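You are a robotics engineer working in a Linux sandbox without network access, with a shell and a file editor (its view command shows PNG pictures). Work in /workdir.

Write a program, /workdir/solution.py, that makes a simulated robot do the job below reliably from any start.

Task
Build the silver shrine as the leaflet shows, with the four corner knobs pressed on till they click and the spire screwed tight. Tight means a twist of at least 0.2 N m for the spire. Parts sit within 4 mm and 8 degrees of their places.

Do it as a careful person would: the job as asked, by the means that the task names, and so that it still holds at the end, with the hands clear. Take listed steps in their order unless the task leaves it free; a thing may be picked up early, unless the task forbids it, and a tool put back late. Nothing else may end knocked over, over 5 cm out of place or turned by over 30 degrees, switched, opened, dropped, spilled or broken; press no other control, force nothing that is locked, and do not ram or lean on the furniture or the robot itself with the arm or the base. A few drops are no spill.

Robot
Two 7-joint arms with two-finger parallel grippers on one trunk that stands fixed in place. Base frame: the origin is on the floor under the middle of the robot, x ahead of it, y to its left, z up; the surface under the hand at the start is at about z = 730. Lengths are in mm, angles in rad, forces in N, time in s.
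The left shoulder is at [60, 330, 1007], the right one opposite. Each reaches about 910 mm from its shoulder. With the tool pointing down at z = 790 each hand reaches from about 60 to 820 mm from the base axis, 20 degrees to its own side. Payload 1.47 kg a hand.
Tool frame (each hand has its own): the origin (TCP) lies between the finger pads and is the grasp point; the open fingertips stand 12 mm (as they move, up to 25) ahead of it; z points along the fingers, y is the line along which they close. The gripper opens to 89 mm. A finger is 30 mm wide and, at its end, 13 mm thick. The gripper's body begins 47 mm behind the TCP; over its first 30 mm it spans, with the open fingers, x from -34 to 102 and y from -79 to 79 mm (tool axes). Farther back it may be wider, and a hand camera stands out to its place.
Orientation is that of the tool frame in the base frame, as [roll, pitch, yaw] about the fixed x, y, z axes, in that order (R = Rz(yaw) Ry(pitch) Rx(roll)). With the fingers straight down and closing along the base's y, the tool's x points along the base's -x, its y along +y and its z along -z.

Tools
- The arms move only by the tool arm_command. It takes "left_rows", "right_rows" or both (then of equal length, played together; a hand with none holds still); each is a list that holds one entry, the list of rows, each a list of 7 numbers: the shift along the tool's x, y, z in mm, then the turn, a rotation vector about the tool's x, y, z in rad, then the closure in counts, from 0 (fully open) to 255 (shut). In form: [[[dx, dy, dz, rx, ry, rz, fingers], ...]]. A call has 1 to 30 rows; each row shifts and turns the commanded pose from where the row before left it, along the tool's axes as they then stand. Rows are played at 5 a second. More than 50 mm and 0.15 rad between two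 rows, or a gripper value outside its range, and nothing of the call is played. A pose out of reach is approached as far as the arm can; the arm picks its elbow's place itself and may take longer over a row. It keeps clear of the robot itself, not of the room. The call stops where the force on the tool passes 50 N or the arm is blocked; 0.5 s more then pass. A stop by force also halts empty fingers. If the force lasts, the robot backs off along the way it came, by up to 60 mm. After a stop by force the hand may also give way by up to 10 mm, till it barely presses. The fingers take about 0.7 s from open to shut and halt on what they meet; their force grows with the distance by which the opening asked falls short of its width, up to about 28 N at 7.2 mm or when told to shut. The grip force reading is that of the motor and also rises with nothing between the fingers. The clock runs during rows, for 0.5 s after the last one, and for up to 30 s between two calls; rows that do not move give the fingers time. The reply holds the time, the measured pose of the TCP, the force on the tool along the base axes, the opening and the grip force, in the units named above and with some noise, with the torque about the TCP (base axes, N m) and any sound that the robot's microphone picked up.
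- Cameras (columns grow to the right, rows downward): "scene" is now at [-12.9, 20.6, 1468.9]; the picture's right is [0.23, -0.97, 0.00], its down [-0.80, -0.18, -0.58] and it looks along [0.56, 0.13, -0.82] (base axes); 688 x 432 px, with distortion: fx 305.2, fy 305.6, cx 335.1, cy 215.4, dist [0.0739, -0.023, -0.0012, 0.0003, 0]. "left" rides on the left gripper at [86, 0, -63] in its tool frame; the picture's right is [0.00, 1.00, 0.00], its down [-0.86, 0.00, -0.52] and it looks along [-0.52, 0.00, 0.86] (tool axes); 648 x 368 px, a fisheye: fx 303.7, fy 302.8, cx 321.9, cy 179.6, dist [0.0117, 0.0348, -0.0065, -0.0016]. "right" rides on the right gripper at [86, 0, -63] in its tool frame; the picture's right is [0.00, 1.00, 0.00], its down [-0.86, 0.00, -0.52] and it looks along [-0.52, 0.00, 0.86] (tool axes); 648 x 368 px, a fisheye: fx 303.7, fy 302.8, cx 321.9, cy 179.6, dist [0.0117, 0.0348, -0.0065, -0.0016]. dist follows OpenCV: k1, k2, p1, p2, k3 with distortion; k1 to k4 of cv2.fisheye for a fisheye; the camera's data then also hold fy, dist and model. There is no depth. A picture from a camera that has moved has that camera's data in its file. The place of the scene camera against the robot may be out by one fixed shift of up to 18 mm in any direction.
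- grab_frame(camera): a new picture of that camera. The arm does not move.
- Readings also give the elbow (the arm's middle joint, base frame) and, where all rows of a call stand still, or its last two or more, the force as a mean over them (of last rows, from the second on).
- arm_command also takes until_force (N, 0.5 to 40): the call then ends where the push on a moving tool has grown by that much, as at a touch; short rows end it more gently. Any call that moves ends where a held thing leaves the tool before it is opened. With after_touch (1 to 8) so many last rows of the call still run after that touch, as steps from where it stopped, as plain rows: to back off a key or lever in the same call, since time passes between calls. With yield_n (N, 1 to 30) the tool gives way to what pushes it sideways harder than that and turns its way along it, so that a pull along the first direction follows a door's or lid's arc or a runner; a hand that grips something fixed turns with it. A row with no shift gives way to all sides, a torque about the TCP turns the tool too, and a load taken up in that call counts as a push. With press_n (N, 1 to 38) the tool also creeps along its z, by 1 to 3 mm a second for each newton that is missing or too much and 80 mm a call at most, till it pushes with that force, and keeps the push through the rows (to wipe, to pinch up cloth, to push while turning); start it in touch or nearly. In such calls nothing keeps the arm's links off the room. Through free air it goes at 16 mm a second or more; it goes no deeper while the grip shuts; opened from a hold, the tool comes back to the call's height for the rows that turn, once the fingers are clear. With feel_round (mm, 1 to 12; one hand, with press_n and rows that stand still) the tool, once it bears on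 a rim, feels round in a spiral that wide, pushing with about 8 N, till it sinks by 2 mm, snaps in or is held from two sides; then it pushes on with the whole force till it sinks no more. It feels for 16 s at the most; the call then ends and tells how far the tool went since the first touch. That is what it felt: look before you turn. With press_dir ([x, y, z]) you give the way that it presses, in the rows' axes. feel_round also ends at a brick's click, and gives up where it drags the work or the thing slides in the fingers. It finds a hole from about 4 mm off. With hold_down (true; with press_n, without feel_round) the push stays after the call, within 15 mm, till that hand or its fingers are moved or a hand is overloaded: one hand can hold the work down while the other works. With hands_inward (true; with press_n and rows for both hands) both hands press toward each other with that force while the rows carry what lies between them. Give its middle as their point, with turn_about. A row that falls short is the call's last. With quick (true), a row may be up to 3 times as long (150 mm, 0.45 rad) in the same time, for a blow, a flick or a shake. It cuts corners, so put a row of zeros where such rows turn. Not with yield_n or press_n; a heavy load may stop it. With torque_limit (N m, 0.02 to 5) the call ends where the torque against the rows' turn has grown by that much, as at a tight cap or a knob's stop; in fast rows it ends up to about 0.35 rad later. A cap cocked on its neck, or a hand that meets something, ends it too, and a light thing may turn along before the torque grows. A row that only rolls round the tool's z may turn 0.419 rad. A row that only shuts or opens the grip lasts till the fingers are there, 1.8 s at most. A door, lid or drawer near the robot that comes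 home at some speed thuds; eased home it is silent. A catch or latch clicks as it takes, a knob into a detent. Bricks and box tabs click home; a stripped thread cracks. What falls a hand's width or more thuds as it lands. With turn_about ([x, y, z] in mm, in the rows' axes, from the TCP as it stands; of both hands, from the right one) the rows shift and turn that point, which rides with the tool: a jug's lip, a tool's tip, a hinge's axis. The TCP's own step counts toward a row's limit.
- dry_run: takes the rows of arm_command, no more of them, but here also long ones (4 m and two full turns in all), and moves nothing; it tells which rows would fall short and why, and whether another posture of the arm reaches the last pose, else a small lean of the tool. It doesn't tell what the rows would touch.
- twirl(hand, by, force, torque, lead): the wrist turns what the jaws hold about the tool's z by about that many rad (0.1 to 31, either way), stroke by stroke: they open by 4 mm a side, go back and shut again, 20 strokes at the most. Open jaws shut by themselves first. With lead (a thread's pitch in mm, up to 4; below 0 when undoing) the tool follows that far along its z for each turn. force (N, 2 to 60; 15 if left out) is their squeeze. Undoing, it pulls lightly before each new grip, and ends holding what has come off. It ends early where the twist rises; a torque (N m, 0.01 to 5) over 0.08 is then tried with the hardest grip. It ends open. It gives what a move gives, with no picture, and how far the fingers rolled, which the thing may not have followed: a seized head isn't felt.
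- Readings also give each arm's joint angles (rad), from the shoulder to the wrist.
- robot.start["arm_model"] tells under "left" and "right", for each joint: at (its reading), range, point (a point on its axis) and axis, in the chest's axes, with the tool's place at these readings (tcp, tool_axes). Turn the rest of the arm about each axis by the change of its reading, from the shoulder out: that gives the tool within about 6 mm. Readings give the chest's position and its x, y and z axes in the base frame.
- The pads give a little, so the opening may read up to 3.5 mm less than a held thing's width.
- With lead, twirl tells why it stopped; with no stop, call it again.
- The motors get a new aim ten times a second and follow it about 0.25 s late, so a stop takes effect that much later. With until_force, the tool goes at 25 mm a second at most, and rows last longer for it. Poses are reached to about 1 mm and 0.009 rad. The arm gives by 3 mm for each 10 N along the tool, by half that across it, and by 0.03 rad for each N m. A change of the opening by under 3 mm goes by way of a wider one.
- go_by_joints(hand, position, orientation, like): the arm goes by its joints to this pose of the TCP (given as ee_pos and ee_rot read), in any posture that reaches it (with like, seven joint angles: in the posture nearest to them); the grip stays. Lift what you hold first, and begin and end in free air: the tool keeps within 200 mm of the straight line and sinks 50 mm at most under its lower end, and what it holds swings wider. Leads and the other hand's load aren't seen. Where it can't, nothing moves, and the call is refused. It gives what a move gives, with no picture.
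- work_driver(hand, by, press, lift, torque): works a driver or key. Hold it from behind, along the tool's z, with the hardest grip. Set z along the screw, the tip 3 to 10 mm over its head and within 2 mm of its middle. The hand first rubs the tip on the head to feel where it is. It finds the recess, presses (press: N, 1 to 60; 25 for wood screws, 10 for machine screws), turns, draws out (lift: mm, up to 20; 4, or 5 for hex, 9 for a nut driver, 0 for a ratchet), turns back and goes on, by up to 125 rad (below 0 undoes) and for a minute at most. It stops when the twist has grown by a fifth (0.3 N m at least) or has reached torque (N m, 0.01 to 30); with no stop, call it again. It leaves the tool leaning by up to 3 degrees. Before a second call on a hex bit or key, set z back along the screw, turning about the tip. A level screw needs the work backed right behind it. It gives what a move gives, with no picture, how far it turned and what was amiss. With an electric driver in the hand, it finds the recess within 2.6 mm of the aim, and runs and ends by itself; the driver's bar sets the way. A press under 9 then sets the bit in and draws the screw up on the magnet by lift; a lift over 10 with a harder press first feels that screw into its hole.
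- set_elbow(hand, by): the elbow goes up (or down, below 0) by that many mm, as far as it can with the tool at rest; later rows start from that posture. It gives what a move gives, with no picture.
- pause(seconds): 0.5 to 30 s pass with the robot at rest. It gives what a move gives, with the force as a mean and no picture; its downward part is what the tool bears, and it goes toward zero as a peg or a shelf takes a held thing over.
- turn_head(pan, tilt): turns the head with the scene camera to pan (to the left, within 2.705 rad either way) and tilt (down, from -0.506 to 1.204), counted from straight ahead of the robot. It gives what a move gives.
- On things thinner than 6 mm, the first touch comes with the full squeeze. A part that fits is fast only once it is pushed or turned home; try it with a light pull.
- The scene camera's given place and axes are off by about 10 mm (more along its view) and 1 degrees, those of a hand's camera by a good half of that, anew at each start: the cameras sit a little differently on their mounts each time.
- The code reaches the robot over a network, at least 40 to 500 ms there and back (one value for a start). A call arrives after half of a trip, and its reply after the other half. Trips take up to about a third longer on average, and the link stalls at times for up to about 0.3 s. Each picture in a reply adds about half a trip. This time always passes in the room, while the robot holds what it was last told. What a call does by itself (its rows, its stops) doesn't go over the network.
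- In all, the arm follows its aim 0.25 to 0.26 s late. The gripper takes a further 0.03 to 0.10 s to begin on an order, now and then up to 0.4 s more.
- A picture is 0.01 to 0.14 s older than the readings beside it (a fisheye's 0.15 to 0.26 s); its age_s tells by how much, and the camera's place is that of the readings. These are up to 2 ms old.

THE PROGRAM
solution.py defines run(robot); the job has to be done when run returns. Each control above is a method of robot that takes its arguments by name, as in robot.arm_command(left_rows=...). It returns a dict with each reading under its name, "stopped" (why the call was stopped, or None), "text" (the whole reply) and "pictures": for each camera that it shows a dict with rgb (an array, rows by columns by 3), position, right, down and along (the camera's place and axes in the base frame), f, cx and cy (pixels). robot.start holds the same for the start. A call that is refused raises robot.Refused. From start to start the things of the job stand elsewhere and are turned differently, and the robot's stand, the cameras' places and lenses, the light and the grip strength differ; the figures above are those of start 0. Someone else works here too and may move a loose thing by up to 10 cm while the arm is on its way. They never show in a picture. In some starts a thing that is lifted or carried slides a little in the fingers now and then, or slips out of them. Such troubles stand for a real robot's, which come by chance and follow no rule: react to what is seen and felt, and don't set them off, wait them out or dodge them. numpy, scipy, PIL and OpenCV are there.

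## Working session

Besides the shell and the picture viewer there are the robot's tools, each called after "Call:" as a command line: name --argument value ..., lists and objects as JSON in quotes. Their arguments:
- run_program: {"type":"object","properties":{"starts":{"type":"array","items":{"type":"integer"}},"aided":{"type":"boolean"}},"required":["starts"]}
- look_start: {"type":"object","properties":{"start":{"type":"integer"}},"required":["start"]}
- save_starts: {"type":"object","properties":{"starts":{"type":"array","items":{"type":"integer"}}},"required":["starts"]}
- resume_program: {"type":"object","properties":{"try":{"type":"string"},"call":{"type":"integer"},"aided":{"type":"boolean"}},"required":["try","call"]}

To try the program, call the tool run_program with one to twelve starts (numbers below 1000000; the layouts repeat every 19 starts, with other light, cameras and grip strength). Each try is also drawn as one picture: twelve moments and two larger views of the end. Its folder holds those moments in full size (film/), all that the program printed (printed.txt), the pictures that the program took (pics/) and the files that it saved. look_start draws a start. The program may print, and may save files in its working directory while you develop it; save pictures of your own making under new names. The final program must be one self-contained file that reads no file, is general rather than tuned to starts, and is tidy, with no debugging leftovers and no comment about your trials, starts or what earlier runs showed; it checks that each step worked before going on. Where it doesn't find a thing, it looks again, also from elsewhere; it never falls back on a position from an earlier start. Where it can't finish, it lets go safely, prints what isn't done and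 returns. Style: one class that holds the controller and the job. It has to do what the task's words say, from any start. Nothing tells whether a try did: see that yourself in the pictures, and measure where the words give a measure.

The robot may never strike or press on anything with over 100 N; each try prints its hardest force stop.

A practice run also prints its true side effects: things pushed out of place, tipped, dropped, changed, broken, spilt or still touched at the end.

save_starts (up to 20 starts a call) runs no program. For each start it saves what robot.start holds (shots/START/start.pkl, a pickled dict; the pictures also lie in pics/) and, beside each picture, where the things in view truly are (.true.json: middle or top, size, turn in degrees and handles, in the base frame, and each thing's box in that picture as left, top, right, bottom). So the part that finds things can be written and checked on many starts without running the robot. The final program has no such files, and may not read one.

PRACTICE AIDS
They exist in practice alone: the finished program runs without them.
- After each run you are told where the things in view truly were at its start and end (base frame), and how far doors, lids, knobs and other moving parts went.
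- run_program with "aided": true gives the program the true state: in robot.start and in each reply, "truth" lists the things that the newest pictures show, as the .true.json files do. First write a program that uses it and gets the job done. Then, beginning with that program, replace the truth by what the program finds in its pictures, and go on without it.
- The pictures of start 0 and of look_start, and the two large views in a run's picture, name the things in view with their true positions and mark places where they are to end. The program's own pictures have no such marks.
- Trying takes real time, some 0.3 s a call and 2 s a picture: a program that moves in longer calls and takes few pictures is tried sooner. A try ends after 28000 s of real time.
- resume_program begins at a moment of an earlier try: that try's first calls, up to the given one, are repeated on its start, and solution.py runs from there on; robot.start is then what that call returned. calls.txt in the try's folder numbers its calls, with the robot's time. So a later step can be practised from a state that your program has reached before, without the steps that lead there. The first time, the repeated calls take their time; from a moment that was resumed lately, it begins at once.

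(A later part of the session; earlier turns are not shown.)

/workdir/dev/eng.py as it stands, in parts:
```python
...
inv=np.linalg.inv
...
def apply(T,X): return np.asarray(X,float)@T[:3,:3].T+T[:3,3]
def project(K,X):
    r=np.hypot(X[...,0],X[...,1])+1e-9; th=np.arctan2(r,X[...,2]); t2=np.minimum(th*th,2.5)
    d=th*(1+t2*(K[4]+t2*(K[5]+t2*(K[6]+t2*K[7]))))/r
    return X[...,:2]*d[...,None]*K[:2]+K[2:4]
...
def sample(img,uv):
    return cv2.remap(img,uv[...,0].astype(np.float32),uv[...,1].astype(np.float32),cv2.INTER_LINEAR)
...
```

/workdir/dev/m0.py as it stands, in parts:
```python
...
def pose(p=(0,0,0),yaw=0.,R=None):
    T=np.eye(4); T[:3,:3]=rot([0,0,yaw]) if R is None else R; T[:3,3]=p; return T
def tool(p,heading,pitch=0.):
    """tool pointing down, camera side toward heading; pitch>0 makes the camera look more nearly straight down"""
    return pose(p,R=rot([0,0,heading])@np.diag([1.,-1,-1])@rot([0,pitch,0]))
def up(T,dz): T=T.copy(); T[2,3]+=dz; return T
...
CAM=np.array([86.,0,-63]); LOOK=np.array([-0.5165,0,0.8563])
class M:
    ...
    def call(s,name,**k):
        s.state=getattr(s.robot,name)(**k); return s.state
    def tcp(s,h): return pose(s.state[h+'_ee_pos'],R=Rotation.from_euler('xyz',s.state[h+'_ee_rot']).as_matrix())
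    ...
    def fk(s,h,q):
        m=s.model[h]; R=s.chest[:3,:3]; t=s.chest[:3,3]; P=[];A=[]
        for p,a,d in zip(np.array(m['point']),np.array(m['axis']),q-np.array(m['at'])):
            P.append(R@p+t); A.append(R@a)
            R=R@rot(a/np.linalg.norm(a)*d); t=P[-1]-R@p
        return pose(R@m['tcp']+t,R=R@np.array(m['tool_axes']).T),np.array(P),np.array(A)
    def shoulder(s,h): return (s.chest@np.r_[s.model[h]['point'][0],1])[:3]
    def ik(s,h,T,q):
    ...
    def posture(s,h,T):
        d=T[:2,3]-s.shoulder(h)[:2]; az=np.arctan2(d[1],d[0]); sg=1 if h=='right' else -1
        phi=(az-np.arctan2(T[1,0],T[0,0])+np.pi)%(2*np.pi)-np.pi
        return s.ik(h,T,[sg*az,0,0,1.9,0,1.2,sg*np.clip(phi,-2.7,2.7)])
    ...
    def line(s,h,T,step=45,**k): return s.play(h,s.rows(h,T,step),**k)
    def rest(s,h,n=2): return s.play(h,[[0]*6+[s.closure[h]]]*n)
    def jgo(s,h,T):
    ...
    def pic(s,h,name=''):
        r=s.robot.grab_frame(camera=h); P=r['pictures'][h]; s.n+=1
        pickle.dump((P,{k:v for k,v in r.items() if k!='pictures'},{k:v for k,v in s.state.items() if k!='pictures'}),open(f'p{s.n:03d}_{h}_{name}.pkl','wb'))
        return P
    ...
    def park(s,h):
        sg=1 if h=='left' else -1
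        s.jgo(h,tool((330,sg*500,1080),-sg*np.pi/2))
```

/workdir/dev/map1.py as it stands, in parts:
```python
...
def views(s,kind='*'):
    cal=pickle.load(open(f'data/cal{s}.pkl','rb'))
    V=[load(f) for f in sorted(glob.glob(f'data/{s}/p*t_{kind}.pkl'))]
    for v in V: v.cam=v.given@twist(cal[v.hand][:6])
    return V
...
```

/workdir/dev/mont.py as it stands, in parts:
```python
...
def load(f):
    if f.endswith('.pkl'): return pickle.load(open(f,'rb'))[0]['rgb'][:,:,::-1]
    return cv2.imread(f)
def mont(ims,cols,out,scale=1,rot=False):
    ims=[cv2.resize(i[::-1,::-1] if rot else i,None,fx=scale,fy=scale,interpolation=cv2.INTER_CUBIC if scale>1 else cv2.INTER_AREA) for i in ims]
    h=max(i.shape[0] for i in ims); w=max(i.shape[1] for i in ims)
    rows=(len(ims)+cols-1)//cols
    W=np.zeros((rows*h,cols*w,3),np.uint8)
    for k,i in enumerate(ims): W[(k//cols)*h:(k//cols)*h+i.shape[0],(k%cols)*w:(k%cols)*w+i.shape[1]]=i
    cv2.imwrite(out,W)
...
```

```bash
cd /workdir && cat dev/cal3.py dev/cal2.py dev/map1.py dev/mont.py; tail -60 solution.py
```

```text
import sys; sys.path.insert(0,'dev')
from eng import *
for s in range(19):
    tr=pickle.load(open(f'data/{s}/p001_scene_.pkl','rb'))[1]['truth']
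    t=[t for t in tr if t['name']=='shrine platform'][0]
    V=[load(f) for f in sorted(glob.glob(f'data/{s}/p*cal.pkl'))]
    T0=pose((*t['centre'][:2],781),np.radians(t['yaw']))@pose((0,11,0))
    out={}
    for k,h in enumerate(('left','right')):
        W=[v for v in V if v.hand==h]
        f=fit(PLATFORM,W,lambda x,v:inv(v.given@twist(x[:6]))@T0@pose(x[6:9],x[9]),np.zeros(10),[10,10,10,.015,.015,.015,10,10,5,.05],(14,10,7,5,3,2,1.5,1.2,1.2))
        out[h]=f.x
    print(s,out['left'][6:]*[1,1,1,1e3],out['right'][6:]*[1,1,1,1e3]-out['left'][6:]*[1,1,1,1e3],'%.2f'%f.score,f.swell.mean().round(2))
    pickle.dump(out,open(f'data/cal{s}.pkl','wb'))
import sys; sys.path.insert(0,'dev')
from eng import *
from mont import mont
for s in map(int,sys.argv[1:]):
    tr=pickle.load(open(f'data/{s}/p001_scene_.pkl','rb'))[1]['truth']
    t=[t for t in tr if t['name']=='shrine platform'][0]
    V=[load(f) for f in sorted(glob.glob(f'data/{s}/p*cal.pkl'))]
    T0=pose((*t['centre'][:2],781),np.radians(t['yaw']))@pose((0,11,0))
    X=[];t0=time.time()
    for k,h in enumerate(('left','right')):
        dbg={}; W=[v for v in V if v.hand==h]
        f=fit(PLATFORM,W,lambda x,v:inv(v.given@twist(x[:6]))@T0@pose(x[6:9],x[9]),np.zeros(10),[10,10,10,.015,.015,.015,10,10,5,.05],(14,10,7,5,3,2,1.5,1.2,1.2),dbg)
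        print(s,h[0],f.x*[1,1,1,1e3,1e3,1e3,1,1,1,1e3],'score %.2f'%f.score,f.swell)
        try: print('    tex',pickle.load(open(f'/tmp/cal{s}.pkl','rb'))[0][k]*[1,1,1,1e3,1e3,1e3])
        except: pass
    print(time.time()-t0)
    mont([draw(v,dbg,i) for i,v in enumerate(W[1:5],1)],2,'/tmp/a.png')
import sys; sys.path.insert(0,'dev')
from eng import *
from mont import mont
def views(s,kind='*'):
    cal=pickle.load(open(f'data/cal{s}.pkl','rb'))
    V=[load(f) for f in sorted(glob.glob(f'data/{s}/p*t_{kind}.pkl'))]
    for v in V: v.cam=v.given@twist(cal[v.hand][:6])
    return V
def truth(s): return pickle.load(open(f'data/{s}/p001_scene_.pkl','rb'))[1]['truth']
if __name__=='__main__':
  ims=[]
  for s in map(int,sys.argv[2:]):
    V=views(s); tr=truth(s); A=[t for t in tr if t['name']=='red arch'][0]
    T=pose((*A['centre'][:2],float(sys.argv[1])),np.radians(A['yaw']))
    a,b=np.meshgrid(np.arange(-500,450,1.),-np.arange(-120,380,1.))
    X=apply(T,np.stack([a,b,0*a],-1)); S=[]
    for v in V:
        uv=project(v.K,apply(inv(v.cam),X)); c=sample(v.rgb,uv); c[sample(v.open,uv)<.9]=np.nan; S.append(c)
    ims.append(np.clip(np.nan_to_num(np.nanmedian(S,0))*1.3,0,255).astype(np.uint8)[:,:,::-1].copy())
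    cv2.putText(ims[-1],str(s),(5,30),0,1,(0,255,0),2)
  mont(ims,2,'/tmp/a.png')
import sys,pickle,glob,numpy as np,cv2
def load(f):
    if f.endswith('.pkl'): return pickle.load(open(f,'rb'))[0]['rgb'][:,:,::-1]
    return cv2.imread(f)
def mont(ims,cols,out,scale=1,rot=False):
    ims=[cv2.resize(i[::-1,::-1] if rot else i,None,fx=scale,fy=scale,interpolation=cv2.INTER_CUBIC if scale>1 else cv2.INTER_AREA) for i in ims]
    h=max(i.shape[0] for i in ims); w=max(i.shape[1] for i in ims)
    rows=(len(ims)+cols-1)//cols
    W=np.zeros((rows*h,cols*w,3),np.uint8)
    for k,i in enumerate(ims): W[(k//cols)*h:(k//cols)*h+i.shape[0],(k%cols)*w:(k%cols)*w+i.shape[1]]=i
    cv2.imwrite(out,W)
if __name__=='__main__':
    out,cols,scale,rot=sys.argv[1],int(sys.argv[2]),float(sys.argv[3]),int(sys.argv[4])
    mont([load(f) for f in sys.argv[5:]],cols,out,scale,rot)
        lim=np.array(s.model[h]['range']); q=np.array(q,float); w=np.array([0,0,0.02,0,0,0,0])
        for it in range(30):
            F,P,A=s.fk(h,q)
            e=np.r_[(T[:3,3]-F[:3,3])/200,rotvec(T[:3,:3]@F[:3,:3].T)]
            J=np.r_[np.cross(A,F[:3,3]-P).T/200,A.T]
            over=q-np.clip(q,lim[:,0]+0.3,lim[:,1]-0.3)
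            Mx=np.r_[J,np.diag(w),0.1*np.diag(over!=0),0.02*np.eye(7)]
            d=np.linalg.lstsq(Mx,np.r_[e,-w*q,-0.1*over,np.zeros(7)],rcond=None)[0]
            q+=d*min(1,0.4/np.abs(d).max())
            if np.abs(d).max()<2e-3: break
        ok=np.linalg.norm(e)<0.008 and (q>lim[:,0]+0.1).all() and (q<lim[:,1]-0.1).all() and q[3]>0.45
        return q if ok else None
    def posture(s,h,T):
        d=T[:2,3]-s.shoulder(h)[:2]; az=np.arctan2(d[1],d[0]); sg=1 if h=='right' else -1
        phi=(az-np.arctan2(T[1,0],T[0,0])+np.pi)%(2*np.pi)-np.pi
        return s.ik(h,T,[sg*az,0,0,1.9,0,1.2,sg*np.clip(phi,-2.7,2.7)])
    def rows(s,h,T,step=45):
        A=s.tcp(h); v=rotvec(A[:3,:3].T@T[:3,:3]); d=T[:3,3]-A[:3,3]
        n=int(max(1,np.ceil(np.linalg.norm(d)/step),np.ceil(np.linalg.norm(v)/0.14)))
        return [[*map(float,(A[:3,:3]@rot(v*i/n)).T@d/n),*map(float,v/n),s.closure[h]] for i in range(n)]
    def play(s,h,rows,**k):
        for i in range(0,len(rows),30):
            r=s.call('arm_command',**{h+'_rows':[rows[i:i+30]]},**k)
            if r['stopped']: break
        return r
    def line(s,h,T,step=45,**k): return s.play(h,s.rows(h,T,step),**k)
    def rest(s,h,n=2): return s.play(h,[[0]*6+[s.closure[h]]]*n)
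    def jgo(s,h,T):
        q=s.posture(h,T)
        if q is None: print('no posture',h,np.round(T[:3,3])); return False
        t=s.state['t']; q0=s.q(h)
        sag=min(s.fk(h,q0+(q-q0)*u)[0][2,3] for u in np.linspace(0,1,11))-min(T[2,3],s.tcp(h)[2,3])
        try:
            r=s.call('go_by_joints',hand=h,position=T[:3,3].tolist(),orientation=Rotation.from_matrix(T[:3,:3]).as_euler('xyz').tolist(),like=q.tolist())
        except s.robot.Refused as e:
            print('refused',h,np.round(T[:3,3]),e); return False
        pass
        return True
    def pic(s,h,name=''):
        r=s.robot.grab_frame(camera=h); P=r['pictures'][h]; s.n+=1
        pickle.dump((P,{k:v for k,v in r.items() if k!='pictures'},{k:v for k,v in s.state.items() if k!='pictures'}),open(f'p{s.n:03d}_{h}_{name}.pkl','wb'))
        return P
    def viewpose(s,target,dist,heading,pitch):
        T=tool((0,0,0),heading,pitch); T[:3,3]=np.array(target)-T[:3,:3]@(CAM+dist*LOOK); return T
    def park(s,h):
        sg=1 if h=='left' else -1
        s.jgo(h,tool((330,sg*500,1080),-sg*np.pi/2))
def run(robot):
    m=M(robot)
    C=[t for t in robot.start['truth'] if t['name']=='shrine platform'][0]['centre']
    m.park('left'); m.park('right'); m.pic('scene')
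    for h,sg in (('left',1),('right',-1)):
        for x,y in ((400,400),(600,280),(480,120)):
            y=y if h=='left' else 70-y
            m.jgo(h,m.viewpose((x,y,745),400,0,0.5)); m.rest(h); m.pic(h,'survey')
        d=np.array(C[:2])-m.shoulder(h)[:2]; az=np.arctan2(d[1],d[0])
        for phi,pitch,dist,off in [(2.5,0,350,0),(1.6,0.5,250,40),(0.8,0,250,0),(0,0.5,330,0),(-0.8,0.0,250,0),(-1.6,0.5,250,-40),(-2.5,0,250,0)]:
            T=m.viewpose((C[0],C[1],781),dist,az+sg*phi,pitch); T[:3,3]+=T[:3,1]*off
            if m.jgo(h,T): m.rest(h); m.pic(h,'cal')
        m.park(h)
```

View /workdir/start0/pics/000_scene.png

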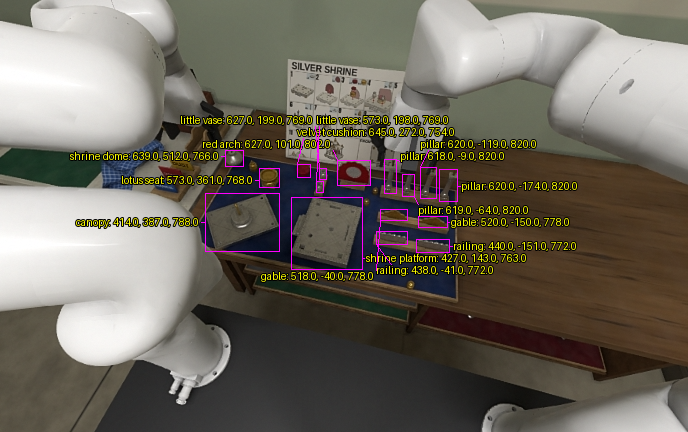

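```bash
cd /workdir && ls data/15/ && python3 dev/mont.py /tmp/a.png 3 1 0 data/15/p*survey.pkl && python3 -c "
import pickle
for t in pickle.load(open('data/15/p001_scene_.pkl','rb'))[1]['truth']: print(t)"
```

```text
calls.txt
film
film.png
p001_scene_.pkl
p002_left_survey.pkl
p003_left_survey.pkl
p004_left_survey.pkl
p005_left_cal.pkl
p006_left_cal.pkl
p007_left_cal.pkl
p008_left_cal.pkl
p009_left_cal.pkl
p010_left_cal.pkl
p011_left_cal.pkl
p012_right_survey.pkl
p013_right_survey.pkl
p014_right_survey.pkl
p015_right_cal.pkl
p016_right_cal.pkl
p017_right_cal.pkl
p018_right_cal.pkl
p019_right_cal.pkl
p020_right_cal.pkl
p021_right_cal.pkl
pics
printed.txt
solution.py
{'name': 'shrine platform', 'centre': [342.0, 111.0, 763.0], 'size': [190.0, 172.0, 36.0], 'yaw': -90.0, 'tilt': 0, 'foot_top_z': [745.0, 781.0]}
{'name': 'pillar', 'centre': [514.0, -43.0, 820.0], 'size': [19.0, 19.0, 140.0], 'yaw': -90.0, 'tilt': 0, 'foot_top_z': [750.0, 890.0]}
{'name': 'pillar', 'centre': [515.0, -98.0, 820.0], 'size': [19.0, 19.0, 140.0], 'yaw': -90.0, 'tilt': 0, 'foot_top_z': [750.0, 890.0]}
{'name': 'pillar', 'centre': [515.0, -153.0, 820.0], 'size': [19.0, 19.0, 140.0], 'yaw': -90.0, 'tilt': 0, 'foot_top_z': [750.0, 890.0]}
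{'name': 'pillar', 'centre': [515.0, -208.0, 820.0], 'size': [19.0, 19.0, 140.0], 'yaw': -90.0, 'tilt': 0, 'foot_top_z': [750.0, 890.0]}
{'name': 'railing', 'centre': [334.0, -74.0, 772.0], 'size': [78.0, 4.0, 44.0], 'yaw': -90.0, 'tilt': 0, 'foot_top_z': [750.0, 794.0]}
{'name': 'railing', 'centre': [335.0, -184.0, 772.0], 'size': [78.0, 4.0, 44.0], 'yaw': -90.0, 'tilt': 0, 'foot_top_z': [750.0, 794.0]}
{'name': 'red arch', 'centre': [524.0, 67.0, 802.0], 'size': [104.0, 4.0, 105.0], 'yaw': -90.0, 'tilt': 0, 'foot_top_z': [750.0, 855.0]}
{'name': 'lotus seat', 'centre': [472.0, 327.0, 768.0], 'size': [56.0, 56.0, 38.0], 'yaw': -90.0, 'tilt': 0, 'foot_top_z': [749.0, 787.0]}
{'name': 'velvet cushion', 'centre': [538.0, 230.0, 754.0], 'size': [45.0, 45.0, 18.0], 'yaw': 63.0, 'tilt': 0, 'foot_top_z': [745.0, 763.0]}
{'name': 'little vase', 'centre': [471.0, 165.0, 769.0], 'size': [22.0, 22.0, 41.0], 'yaw': -90.0, 'tilt': 0, 'foot_top_z': [749.0, 790.0]}
{'name': 'little vase', 'centre': [525.0, 165.0, 769.0], 'size': [22.0, 22.0, 41.0], 'yaw': -90.0, 'tilt': 0, 'foot_top_z': [749.0, 790.0]}
{'name': 'canopy', 'centre': [304.0, 311.0, 788.0], 'size': [180.0, 134.0, 86.0], 'yaw': -173.0, 'tilt': 0, 'foot_top_z': [745.0, 830.0]}
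{'name': 'shrine dome', 'centre': [462.0, 422.0, 766.0], 'size': [56.0, 56.0, 42.0], 'yaw': -90.0, 'tilt': 0, 'foot_top_z': [745.0, 787.0]}
{'name': 'gable', 'centre': [414.0, -73.0, 778.0], 'size': [80.0, 4.0, 48.0], 'yaw': -90.0, 'tilt': 0, 'foot_top_z': [753.0, 802.0]}
{'name': 'gable', 'centre': [415.0, -183.0, 778.0], 'size': [80.0, 4.0, 48.0], 'yaw': -90.0, 'tilt': 0, 'foot_top_z': [753.0, 802.0]}
```

View /tmp/a.png

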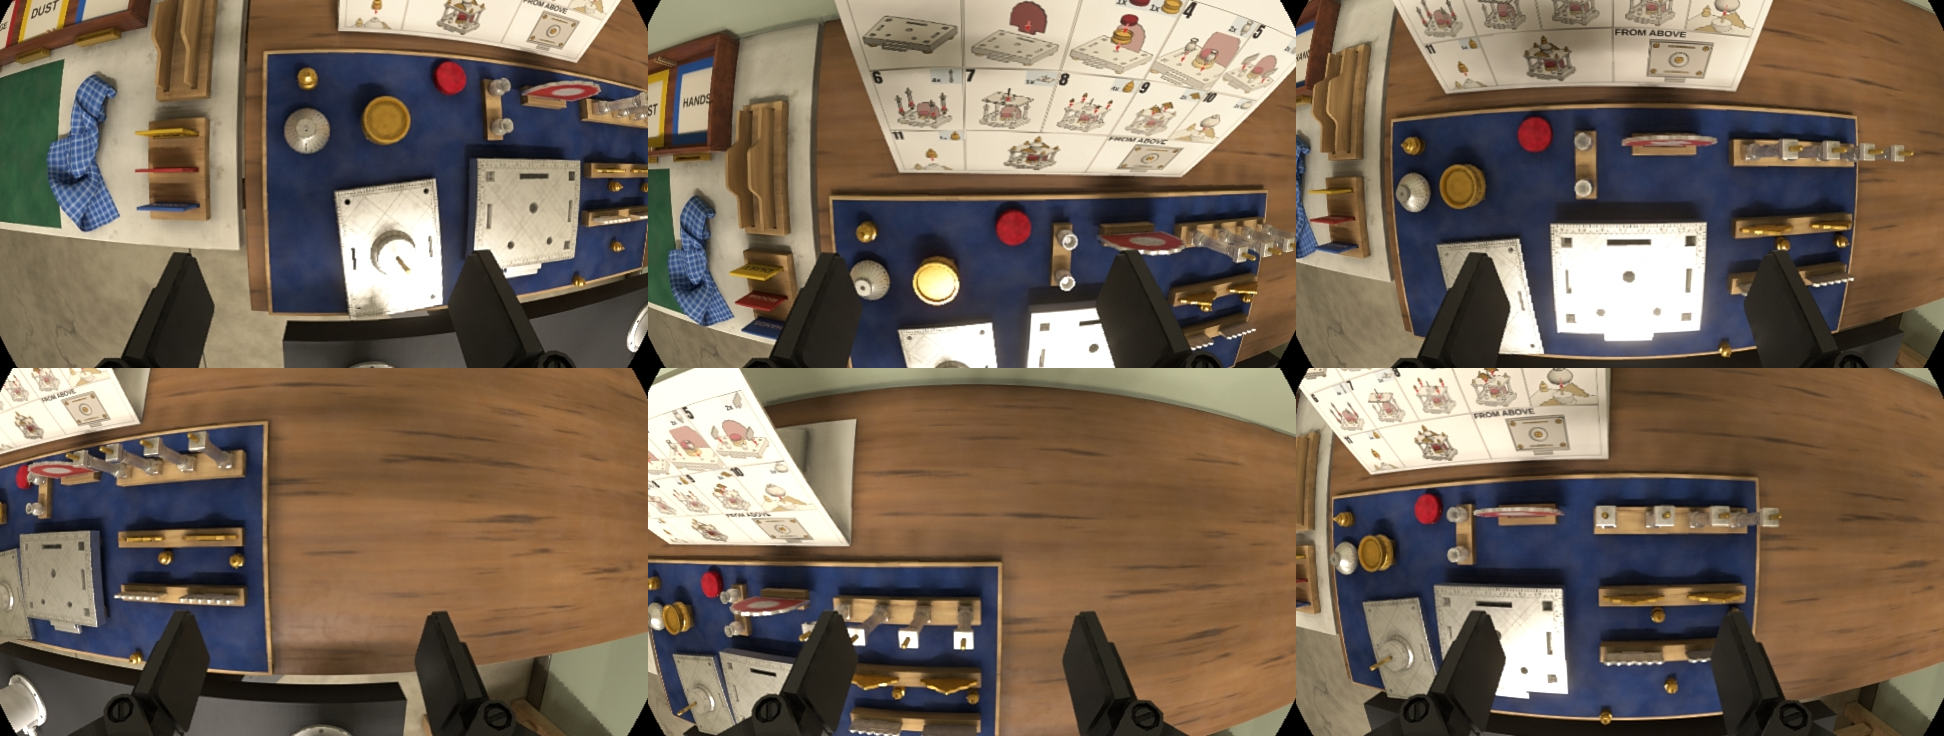

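```bash
cd /workdir && cat > dev/k1.py <<'E'
import sys; sys.path.insert(0,'dev')
from map1 import *
s=int(sys.argv[1]); V=views(s)
xs,ys=np.meshgrid(np.arange(180,800,2.),np.arange(-450,620,2.),indexing='ij')
best=None
for z in (755,):
    X=np.stack([xs,ys,0*xs+z],-1); S=0;N=0
    for v in V:
        uv=project(v.K,apply(inv(v.cam),X)); o=sample(v.open,uv)>.9; S=S+o*sample(v.gold,uv); N=N+o
    m=cv2.GaussianBlur((S/np.maximum(N,2)).astype(np.float32),(0,0),2)
    pk=(m==cv2.dilate(m,np.ones((11,11))))&(m>.4)
    for i,j in zip(*np.nonzero(pk)): print(xs[i,j],ys[i,j],round(m[i,j],2),N[i,j])
E
python3 dev/k1.py 15; python3 -c "
import pickle,numpy as np
np.set_printoptions(precision=3,suppress=True,linewidth=200)
d=pickle.load(open('shots/15/start.pkl','rb'));print(d.keys());print(d['arm_model']['left']['range']); print(d['arm_model']['right']['range']); print(pickle.load(open('data/cal15.pkl','rb')))"
```

```text
226.0 -34.0 0.66 16
278.0 -130.0 0.71 12
384.0 -218.0 0.75 12
388.0 -106.0 0.76 17
414.0 -194.0 0.48 13
418.0 -78.0 0.51 17
466.0 610.0 0.94 7
480.0 344.0 0.93 11
532.0 420.0 0.9 10
dict_keys(['stopped', 'text', 't', 'left_ee_pos', 'left_ee_rot', 'left_force', 'left_moment', 'left_width', 'left_grasp_force', 'left_joint angles', 'left_elbow', 'right_ee_pos', 'right_ee_rot', 'right_force', 'right_moment', 'right_width', 'right_grasp_force', 'right_joint angles', 'right_elbow', 'chest position', 'chest axes', 'head pan, tilt', 'pictures', 'arm_model'])
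[[-3.05433, 3.05433], [-2.02458, 2.05949], [-3.05433, 3.05433], [-0.05236, 3.15905], [-3.05433, 3.05433], [-1.65806, 3.10669], [-3.05433, 3.05433]]
[[-3.05433, 3.05433], [-2.02458, 2.05949], [-3.05433, 3.05433], [-0.05236, 3.15905], [-3.05433, 3.05433], [-1.65806, 3.10669], [-3.05433, 3.05433]]
{'left': array([-3.045, -1.277,  9.929, -0.006, -0.002,  0.005, -0.999,  0.228, -0.296,  0.004]), 'right': array([ 5.92 , -1.531, -7.227, -0.006, -0.006,  0.003, -0.169,  0.007, -0.888,  0.005])}
```

```bash
cd /workdir && cat > dev/m1.py <<'E'
def counts(w): return float(np.clip((88.8-w)/0.349,0,255))
class X(M):
    def anypost(s,h,T):
        q=s.posture(h,T)
        if q is not None: return q
        rs=np.random.RandomState(0); lim=np.array(s.model[h]['range']); best=None
        for i in range(40):
            q=s.ik(h,T,s.q(h)+rs.randn(7)*0.9)
            if q is not None:
                c=np.abs(q-s.q(h)).sum()+max(0,1050-s.fk(h,q)[1][3][2])/30
                if best is None or c<best[0]: best=(c,q)
        return best and best[1]
    def jany(s,h,T):
        q=s.anypost(h,T)
        if q is None: print('no posture',h,np.round(T[:3,3])); return False
        try: s.call('go_by_joints',hand=h,position=T[:3,3].tolist(),orientation=Rotation.from_matrix(T[:3,:3]).as_euler('xyz').tolist(),like=q.tolist())
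        except s.robot.Refused as e: print('refused',h,np.round(T[:3,3]),e); return False
        return True
    def grip(s,h,w):
        s.closure[h]=counts(w); s.rest(h,1); s.rest(h,1); return s.state[h+'_width']
    def exact(s,h,T,tol=0.6):
        for i in range(4):
            s.line(h,T); A=s.tcp(h)
            if np.linalg.norm(A[:3,3]-T[:3,3])<tol: break
    def say(s,h,n):
        r=s.state; print(n,h,np.round(r[h+'_ee_pos'],1),'F',r[h+'_force'],'M',r[h+'_moment'],'w',r[h+'_width'],r[h+'_grasp_force'],'t',r['t'],r['stopped'] or '',[l for l in r['text'].split('\n') if 'ound' in l or 'click' in l or 'thud' in l])
    def choose(s,h,p,heads):
        for a in heads:
            if s.posture(h,tool(p,a)) is not None and s.posture(h,tool((p[0],p[1],1000),a)) is not None: return a
    def pick(s,h,p,a,w,name,pitch=0):
        T=tool(p,a,pitch); s.jgo(h,tool((p[0],p[1],1000),a,pitch)); s.grip(h,w)
        s.line(h,up(T,60)); s.exact(h,up(T,60)); s.pic(h,name+'-hover')
        s.line(h,T,step=15,until_force=6); s.exact(h,T); s.say(h,name+' down'); s.pic(h,name+'-at')
        s.grip(h,0); s.say(h,name+' shut'); s.pic(h,name+'-shut')
        s.line(h,up(T,30),step=10); s.say(h,name+' lifted'); s.line(h,tool((p[0],p[1],1000),a,pitch)); s.rest(h); s.pic(h,name+'-held')
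    def show(s,h,name,below=20,heads=(0,np.pi/2)):
        o='left' if h=='right' else 'right'; sg=1 if o=='left' else -1
        P=np.array([430.,-sg*60,1080])
        for k,a in enumerate(heads):
            s.jgo(h,tool(P,sg*(-np.pi/2+a)))
            if k==0:
                L=np.array([0,-sg,0.]); D=np.array([0,0,1.]); Rr=np.cross(D,L)
                Rc=np.array([Rr,D,L]).T; Rt=np.array([[0,1,0],[-0.8563,0,-0.5165],LOOK]).T
                R=Rc@Rt.T; V=pose(P-[0,0,below]-175*L-R@CAM,R=R)
                s.grip(o,88.8); s.jany(o,V)
            s.rest(o); s.pic(o,name+'-side')
        s.park(o)
E
cat > dev/e1.py <<'E'
def run(robot):
    m=X(robot); tr=robot.start['truth']
    m.park('left'); m.park('right')
    tr=robot.grab_frame(camera='scene')['truth']
    get=lambda n:[np.array(t['centre']) for t in tr if t['name']==n]
    C=get('shrine platform')[0]
    for h,sg in (('left',1),('right',-1)):
        d=np.array(C[:2])-m.shoulder(h)[:2]; az=np.arctan2(d[1],d[0])
        for phi,pitch,z,ox,oy in [(2.4,0,990,0,0),(1.6,0,990,90,60),(0.8,0.5,990,-60,-60),(0,0,990,90,-60),(-0.8,0.4,990,0,60),(-1.6,0,990,0,0),(-2.4,0,990,90,0),(-2.4,0,900,0,0),(-0.8,0,900,20,0),(0.8,0,900,0,0),(2.4,0,900,20,0)]:
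            T=tool((C[0],C[1],z),az+sg*phi,pitch); T[:2,3]+=T[:2,0]*(ox-90*pitch)+T[:2,1]*oy
            if m.jgo(h,T): m.rest(h); m.pic(h,'cal')
        m.line(h,up(m.tcp(h),100)); m.park(h)
    H=np.pi/2
    for h,name,p,heads,w in [('left','spire',(532,420,765),(0,),50),('left','dome',(462,422,760),(0,),80),('left','cushion',(538,230,760),(0,),70),('left','seat',(472,327,776),(0,),80),('left','canopy',(304,311,777),(0.12,),70),
            ('left','vase',(471,165,778),(H,-H),45),('right','arch',(524,67,838),(H,-H),30),('right','pillar',(515,-98,860),(H,-H),40),('right','gable',(415,-183,786),(-H,H),24),('right','rail',(335,-184,782),(-H,H),24),('right','knob',(278,-130,762),(0,),45)]:
        a=m.choose(h,p,heads)
        m.pick(h,p,a,w,name)
        m.show(h,name,{'pillar':45,'arch':35}.get(name,10))
        m.jgo(h,tool((p[0],p[1],1000),a)); T=tool(p,a); m.line(h,up(T,25)); m.exact(h,up(T,25)); m.line(h,up(T,-3),step=4,until_force=4); m.say(h,name+' back')
        m.grip(h,w); m.line(h,tool((p[0],p[1],1000),a)); m.park(h)
E
cat dev/m0.py dev/m1.py dev/e1.py > solution.py
```

```text
(no output)
```

Call:
run_program --starts '[15]' --aided true

```text
start 15: the program ran to its end; ended at 764 s after 517 calls; force stops 5, the hardest at 60 N; side effects: none; picture: runs/008_start15/film.png
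truly, at the start (base frame, mm): shrine platform middle [342.0, 111.0, 763.0], turned -90.0 degrees; pillar middle [514.0, -43.0, 820.0], turned -90.0 degrees; pillar middle [515.0, -98.0, 820.0], turned -90.0 degrees; pillar middle [515.0, -153.0, 820.0], turned -90.0 degrees; pillar middle [515.0, -208.0, 820.0], turned -90.0 degrees; railing middle [334.0, -74.0, 772.0], turned -90.0 degrees; railing middle [335.0, -184.0, 772.0], turned -90.0 degrees; red arch middle [524.0, 67.0, 802.0], turned -90.0 degrees; lotus seat middle [472.0, 327.0, 768.0], turned -90.0 degrees; velvet cushion middle [538.0, 230.0, 754.0], turned 63.0 degrees; little vase middle [471.0, 165.0, 769.0], turned -90.0 degrees; little vase middle [525.0, 165.0, 769.0], turned -90.0 degrees; canopy middle [304.0, 311.0, 788.0], turned -173.0 degrees; shrine dome middle [462.0, 422.0, 766.0], turned -90.0 degrees; gable middle [414.0, -73.0, 778.0], turned -90.0 degrees; gable middle [415.0, -183.0, 778.0], turned -90.0 degrees
truly, at the end (base frame, mm): shrine platform middle [400.0, 225.0, 763.0], turned -76.0 degrees; pillar middle [587.0, -10.0, 820.0], turned -83.0 degrees; pillar middle [593.0, -65.0, 820.0], turned -82.0 degrees; pillar middle [550.0, -174.0, 757.0], turned 3.0 degrees; pillar middle [689.0, -170.0, 750.0], turned -103.0 degrees; railing middle [450.0, -70.0, 747.0], turned -74.0 degrees; railing middle [449.0, -257.0, 743.0], turned -66.0 degrees; red arch middle [602.0, 171.0, 760.0], turned -11.0 degrees; lotus seat middle [502.0, 352.0, 768.0], turned -84.0 degrees; velvet cushion middle [578.0, 302.0, 754.0], turned 72.0 degrees; little vase middle [518.0, 257.0, 756.0], turned 27.0 degrees; little vase middle [571.0, 235.0, 756.0], turned 16.0 degrees; canopy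 middle [331.0, 370.0, 788.0], turned -169.0 degrees; shrine dome middle [468.0, 542.0, 759.0], turned -100.0 degrees; gable middle [537.0, -42.0, 747.0], turned -87.0 degrees; gable middle [561.0, -141.0, 747.0], turned -73.0 degrees
, -0.04, -0.01] w 4.2 26.5 t 479.8  []
arch lifted right [523.3  66.1 867.4] F [-0.4, -0.7, -2.0] M [0.01, 0.0, -0.01] w 4.2 25.7 t 481.5  []
arch back right [524.5  66.  838.4] F [-0.6, 0.1, 0.6] M [-0.04, 0.05, 0.01] w 4.2 25.7 t 514.7 stopped in row 8 (right hand): the force on the tool changed by as much as was asked; the commanded pose now lies on the row's line, as far along as the tool got []
pillar down right [515.2 -97.6 860. ] F [0.5, 0.4, 0.0] M [0.02, -0.02, 0.04] w 40.1 0.0 t 538.3  []
pillar shut right [515.3 -97.6 859.9] F [0.3, -0.5, 0.4] M [-0.02, -0.04, -0.02] w 18.4 27.7 t 540.8  []
pillar lifted right [514.6 -97.9 890.9] F [-0.4, 0.6, -0.8] M [0.01, 0.0, -0.01] w 18.4 27.5 t 542.5  []
pillar back right [515.6 -97.6 860. ] F [0.1, 0.5, 0.8] M [-0.01, -0.01, 0.01] w 18.4 28.1 t 573.3 stopped in row 8 (right hand): the force on the tool changed by as much as was asked; the commanded pose now lies on the row's line, as far along as the tool got []
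gable down right [ 414.9 -184.   788. ] F [-6.8, -13.2, 25.4] M [-0.12, 0.44, 0.21] w 25.1 5.8 t 599.8  []
gable shut right [ 414.8 -182.5  789.8] F [0.0, 0.5, -0.8] M [-0.03, -0.01, 0.02] w 4.0 25.9 t 602.3  []
gable lifted right [ 415.  -182.6  816.9] F [0.5, 0.7, 0.2] M [-0.03, -0.01, 0.01] w 4.0 25.8 t 603.8  []
gable back right [ 415.6 -182.7  789.8] F [-0.9, 1.1, 0.5] M [-0.06, 0.02, 0.02] w 4.0 25.8 t 634.2 stopped in row 8 (right hand): the force on the tool changed by as much as was asked; the commanded pose now lies on the row's line, as far along as the tool got []
rail down right [ 335.  -184.   781.8] F [-1.8, 0.4, 0.5] M [-0.04, 0.0, 0.0] w 24.6 0.4 t 662.1  []
rail shut right [ 335.1 -183.9  781.7] F [-0.1, 0.1, 0.8] M [0.57, 0.24, 0.38] w 23.9 26.5 t 664.3  []
rail lifted right [ 328.1 -186.5  806.3] F [2.2, 5.7, -29.0] M [-0.33, -0.13, -0.09] w 23.9 27.1 t 665.9  []
rail back right [ 334.2 -184.   779.5] F [-0.3, 0.2, 0.3] M [0.0, 0.0, -0.01] w 0.0 22.0 t 696.1  []
knob down right [ 278.9 -126.7  765.8] F [-15.0, 13.4, 37.8] M [1.35, -0.17, 0.5] w 50.4 13.0 t 721.9  []
knob shut right [ 279.7 -125.3  769.4] F [-2.0, -1.4, 9.1] M [-0.07, -0.05, -0.03] w 0.0 22.5 t 724.2  []
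knob lifted right [ 278.2 -127.7  771.2] F [-0.3, 0.4, 0.1] M [0.05, 0.0, -0.03] w 0.0 22.9 t 725.5 stopped in row 3 (right hand): the held thing left the tool; the commanded pose is now the measured one []
knob back right [ 277.3 -129.3  757.4] F [-0.5, -0.6, -0.4] M [-0.03, 0.04, -0.01] w 0.0 22.8 t 756.2  []
```

```bash
cd /workdir && cat runs/008_start15/printed.txt | cut -c1-220; ls runs/008_start15/*.pkl | wc -l
```

```text
spire down left [531.6 420.4 767.5] F [-14.2, -0.5, 23.9] M [-0.09, 0.22, -0.29] w 51.4 4.9 t 123.0  []
spire shut left [535.6 420.  770.2] F [-1.5, -0.2, 3.2] M [-0.01, 0.04, -0.02] w 26.0 27.5 t 125.7  []
spire lifted left [532.3 420.2 794.6] F [-0.2, 0.5, 0.0] M [0.03, -0.02, -0.02] w 26.0 27.4 t 127.2  []
spire back left [531.  420.3 770.2] F [-0.4, -0.8, 1.0] M [-0.02, 0.02, 0.0] w 26.0 27.0 t 160.7 stopped in row 8 (left hand): the force on the tool changed by as much as was asked; the commanded pose now lies on the row
dome down left [461.4 422.  760.4] F [-1.4, 1.2, 2.3] M [-0.06, 0.08, 0.0] w 80.8 1.5 t 183.6  []
dome shut left [463.9 421.7 766.9] F [-4.8, -0.7, 17.4] M [-0.1, 0.27, 0.02] w 55.5 27.6 t 186.8  []
dome lifted left [460.6 422.2 781.3] F [0.2, 0.5, -0.3] M [0.02, 0.01, -0.01] w 55.5 26.8 t 188.2  []
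dome back left [462.6 421.7 767. ] F [-0.6, 0.5, 1.0] M [-0.03, 0.02, 0.01] w 55.5 26.2 t 220.6 stopped in row 6 (left hand): the force on the tool changed by as much as was asked; the commanded pose now lies on the row'
cushion down left [539.1 229.6 762.4] F [-6.2, -2.8, 22.3] M [-0.36, 0.13, 0.08] w 72.4 8.5 t 247.1  []
cushion shut left [540.9 232.4 768.5] F [-9.5, 2.5, 36.1] M [0.11, 0.38, 0.08] w 45.0 26.8 t 250.1  []
cushion lifted left [532.9 230.7 771.8] F [-0.3, -0.4, -0.4] M [0.01, 0.0, -0.02] w 45.0 25.8 t 251.6  []
cushion back left [538.7 229.9 768.8] F [-0.8, 0.3, -0.2] M [-0.01, -0.01, 0.0] w 45.0 26.3 t 282.5 stopped in row 7 (left hand): the force on the tool changed by as much as was asked; the commanded pose now lies on the 
seat down left [472.4 327.  775.7] F [-0.4, 0.0, 0.4] M [0.0, 0.02, 0.0] w 80.5 0.1 t 303.2  []
seat shut left [472.6 327.  776.1] F [-0.3, -0.6, -0.6] M [-0.01, -0.02, 0.0] w 55.8 27.9 t 306.1  []
seat lifted left [470.7 326.8 805.9] F [0.6, -0.5, -0.5] M [0.03, 0.01, 0.01] w 55.8 28.1 t 307.5  []
seat back left [471.7 328.  775.9] F [0.3, 0.1, 0.3] M [0.04, -0.05, -0.01] w 55.8 28.2 t 337.9 stopped in row 7 (left hand): the force on the tool changed by as much as was asked; the commanded pose now lies on the row'
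canopy down left [306.  310.8 783.6] F [-7.3, 0.2, 20.5] M [0.0, -0.31, 0.0] w 70.2 0.0 t 362.2  []
canopy shut left [306.2 310.7 783.8] F [-4.9, 0.1, 19.6] M [0.16, 0.08, 0.22] w 48.0 27.3 t 365.1  []
canopy lifted left [302.  311.  799.8] F [0.4, 0.1, -2.9] M [-0.03, -0.01, -0.03] w 48.0 27.3 t 366.5  []
canopy back left [302.9 312.1 784.2] F [-0.3, -0.4, -2.2] M [-0.05, -0.03, 0.0] w 48.0 27.3 t 396.0 stopped in row 6 (left hand): the force on the tool changed by as much as was asked; the commanded pose now lies on the 
vase down left [472.  163.9 781.2] F [4.8, 0.3, 22.2] M [-0.02, -0.75, -0.02] w 47.9 5.8 t 419.5  []
vase shut left [472.2 164.3 784.3] F [0.3, 0.8, 0.5] M [0.0, 0.03, 0.0] w 21.2 28.2 t 422.2  []
vase lifted left [470.5 165.1 807.4] F [0.7, 0.1, -0.6] M [-0.02, 0.04, 0.0] w 21.2 28.2 t 423.6  []
vase back left [471.2 164.5 784.3] F [0.7, 0.3, 1.1] M [0.0, 0.01, -0.01] w 21.2 28.1 t 454.8 stopped in row 7 (left hand): the force on the tool changed by as much as was asked; the commanded pose now lies on the row's 
arch down right [524.2  67.2 837.9] F [-1.0, -1.1, -0.7] M [0.0, -0.03, 0.01] w 29.3 0.2 t 477.5  []
arch shut right [524.2  67.3 838. ] F [-0.5, -0.3, 0.2] M [0.02, -0.04, -0.01] w 4.2 26.5 t 479.8  []
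arch lifted right [523.3  66.1 867.4] F [-0.4, -0.7, -2.0] M [0.01, 0.0, -0.01] w 4.2 25.7 t 481.5  []
arch back right [524.5  66.  838.4] F [-0.6, 0.1, 0.6] M [-0.04, 0.05, 0.01] w 4.2 25.7 t 514.7 stopped in row 8 (right hand): the force on the tool changed by as much as was asked; the commanded pose now lies on the row
pillar down right [515.2 -97.6 860. ] F [0.5, 0.4, 0.0] M [0.02, -0.02, 0.04] w 40.1 0.0 t 538.3  []
pillar shut right [515.3 -97.6 859.9] F [0.3, -0.5, 0.4] M [-0.02, -0.04, -0.02] w 18.4 27.7 t 540.8  []
pillar lifted right [514.6 -97.9 890.9] F [-0.4, 0.6, -0.8] M [0.01, 0.0, -0.01] w 18.4 27.5 t 542.5  []
pillar back right [515.6 -97.6 860. ] F [0.1, 0.5, 0.8] M [-0.01, -0.01, 0.01] w 18.4 28.1 t 573.3 stopped in row 8 (right hand): the force on the tool changed by as much as was asked; the commanded pose now lies on the 
gable down right [ 414.9 -184.   788. ] F [-6.8, -13.2, 25.4] M [-0.12, 0.44, 0.21] w 25.1 5.8 t 599.8  []
gable shut right [ 414.8 -182.5  789.8] F [0.0, 0.5, -0.8] M [-0.03, -0.01, 0.02] w 4.0 25.9 t 602.3  []
gable lifted right [ 415.  -182.6  816.9] F [0.5, 0.7, 0.2] M [-0.03, -0.01, 0.01] w 4.0 25.8 t 603.8  []
gable back right [ 415.6 -182.7  789.8] F [-0.9, 1.1, 0.5] M [-0.06, 0.02, 0.02] w 4.0 25.8 t 634.2 stopped in row 8 (right hand): the force on the tool changed by as much as was asked; the commanded pose now lies on the
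rail down right [ 335.  -184.   781.8] F [-1.8, 0.4, 0.5] M [-0.04, 0.0, 0.0] w 24.6 0.4 t 662.1  []
rail shut right [ 335.1 -183.9  781.7] F [-0.1, 0.1, 0.8] M [0.57, 0.24, 0.38] w 23.9 26.5 t 664.3  []
rail lifted right [ 328.1 -186.5  806.3] F [2.2, 5.7, -29.0] M [-0.33, -0.13, -0.09] w 23.9 27.1 t 665.9  []
rail back right [ 334.2 -184.   779.5] F [-0.3, 0.2, 0.3] M [0.0, 0.0, -0.01] w 0.0 22.0 t 696.1  []
knob down right [ 278.9 -126.7  765.8] F [-15.0, 13.4, 37.8] M [1.35, -0.17, 0.5] w 50.4 13.0 t 721.9  []
knob shut right [ 279.7 -125.3  769.4] F [-2.0, -1.4, 9.1] M [-0.07, -0.05, -0.03] w 0.0 22.5 t 724.2  []
knob lifted right [ 278.2 -127.7  771.2] F [-0.3, 0.4, 0.1] M [0.05, 0.0, -0.03] w 0.0 22.9 t 725.5 stopped in row 3 (right hand): the held thing left the tool; the commanded pose is now the measured one []
knob back right [ 277.3 -129.3  757.4] F [-0.5, -0.6, -0.4] M [-0.03, 0.04, -0.01] w 0.0 22.8 t 756.2  []
88
```

View /workdir/runs/008_start15/film.png

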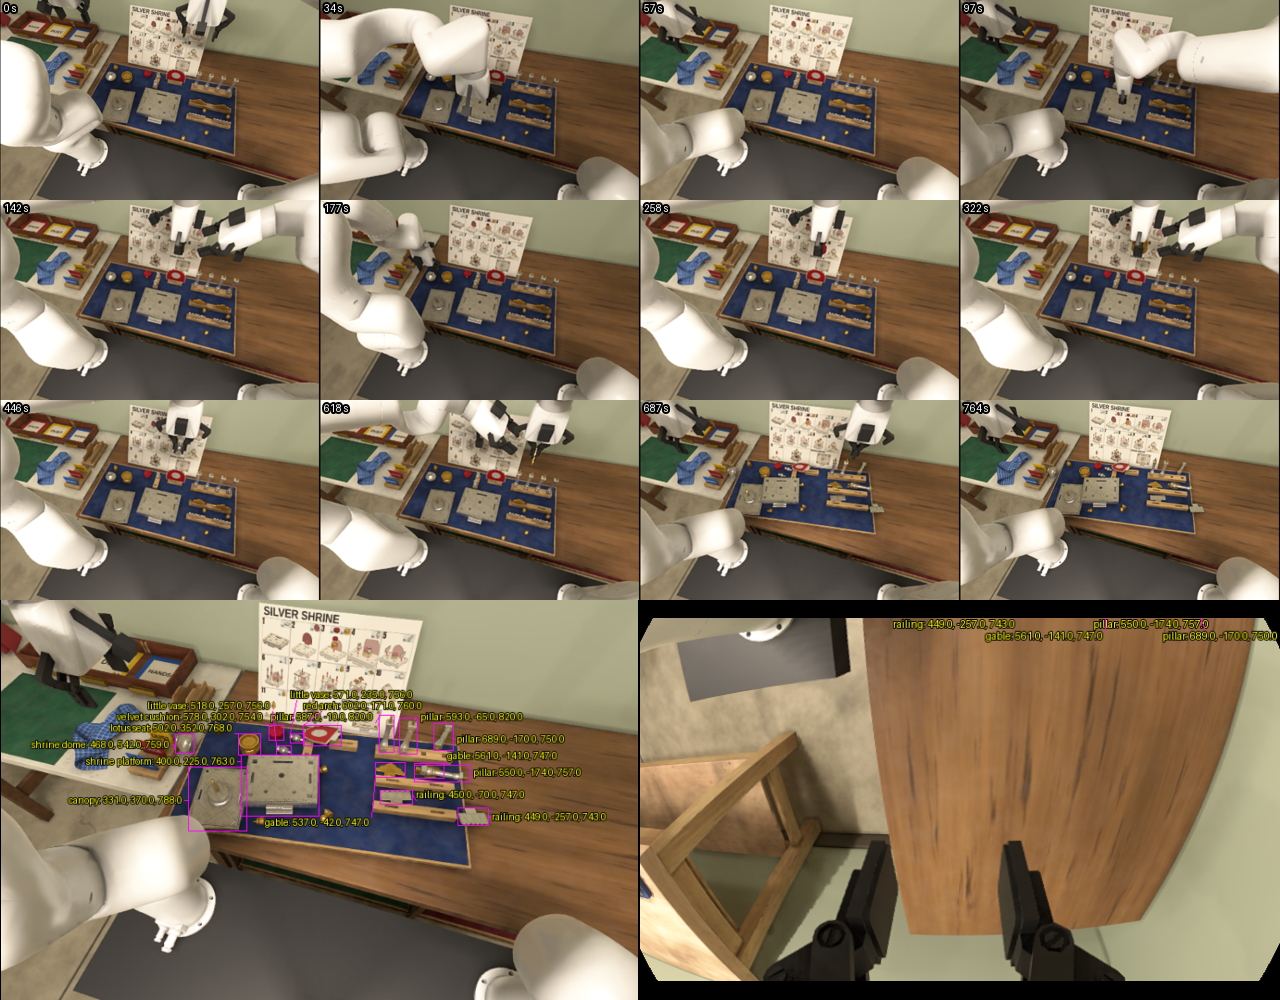

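```bash
cd /workdir && ln -s ../runs/008_start15 data/e1 2>/dev/null; cat > dev/v1.py <<'E'
import sys; sys.path.insert(0,'dev')
from mont import *
fs=sorted(glob.glob('data/e1/*side.pkl'))
print(fs)
ims=[load(f)[::-1,::-1][40:330,200:450].copy() for f in fs[:18]]
mont(ims,6,'/tmp/a.png',1.35)
E
python3 dev/v1.py
```

```text
['data/e1/p027_right_spire-side.pkl', 'data/e1/p028_right_spire-side.pkl', 'data/e1/p033_right_dome-side.pkl', 'data/e1/p034_right_dome-side.pkl', 'data/e1/p039_right_cushion-side.pkl', 'data/e1/p040_right_cushion-side.pkl', 'data/e1/p045_right_seat-side.pkl', 'data/e1/p046_right_seat-side.pkl', 'data/e1/p051_right_canopy-side.pkl', 'data/e1/p052_right_canopy-side.pkl', 'data/e1/p057_right_vase-side.pkl', 'data/e1/p058_right_vase-side.pkl', 'data/e1/p063_left_arch-side.pkl', 'data/e1/p064_left_arch-side.pkl', 'data/e1/p069_left_pillar-side.pkl', 'data/e1/p070_left_pillar-side.pkl', 'data/e1/p075_left_gable-side.pkl', 'data/e1/p076_left_gable-side.pkl', 'data/e1/p081_left_rail-side.pkl', 'data/e1/p082_left_rail-side.pkl', 'data/e1/p087_left_knob-side.pkl', 'data/e1/p088_left_knob-side.pkl']
```

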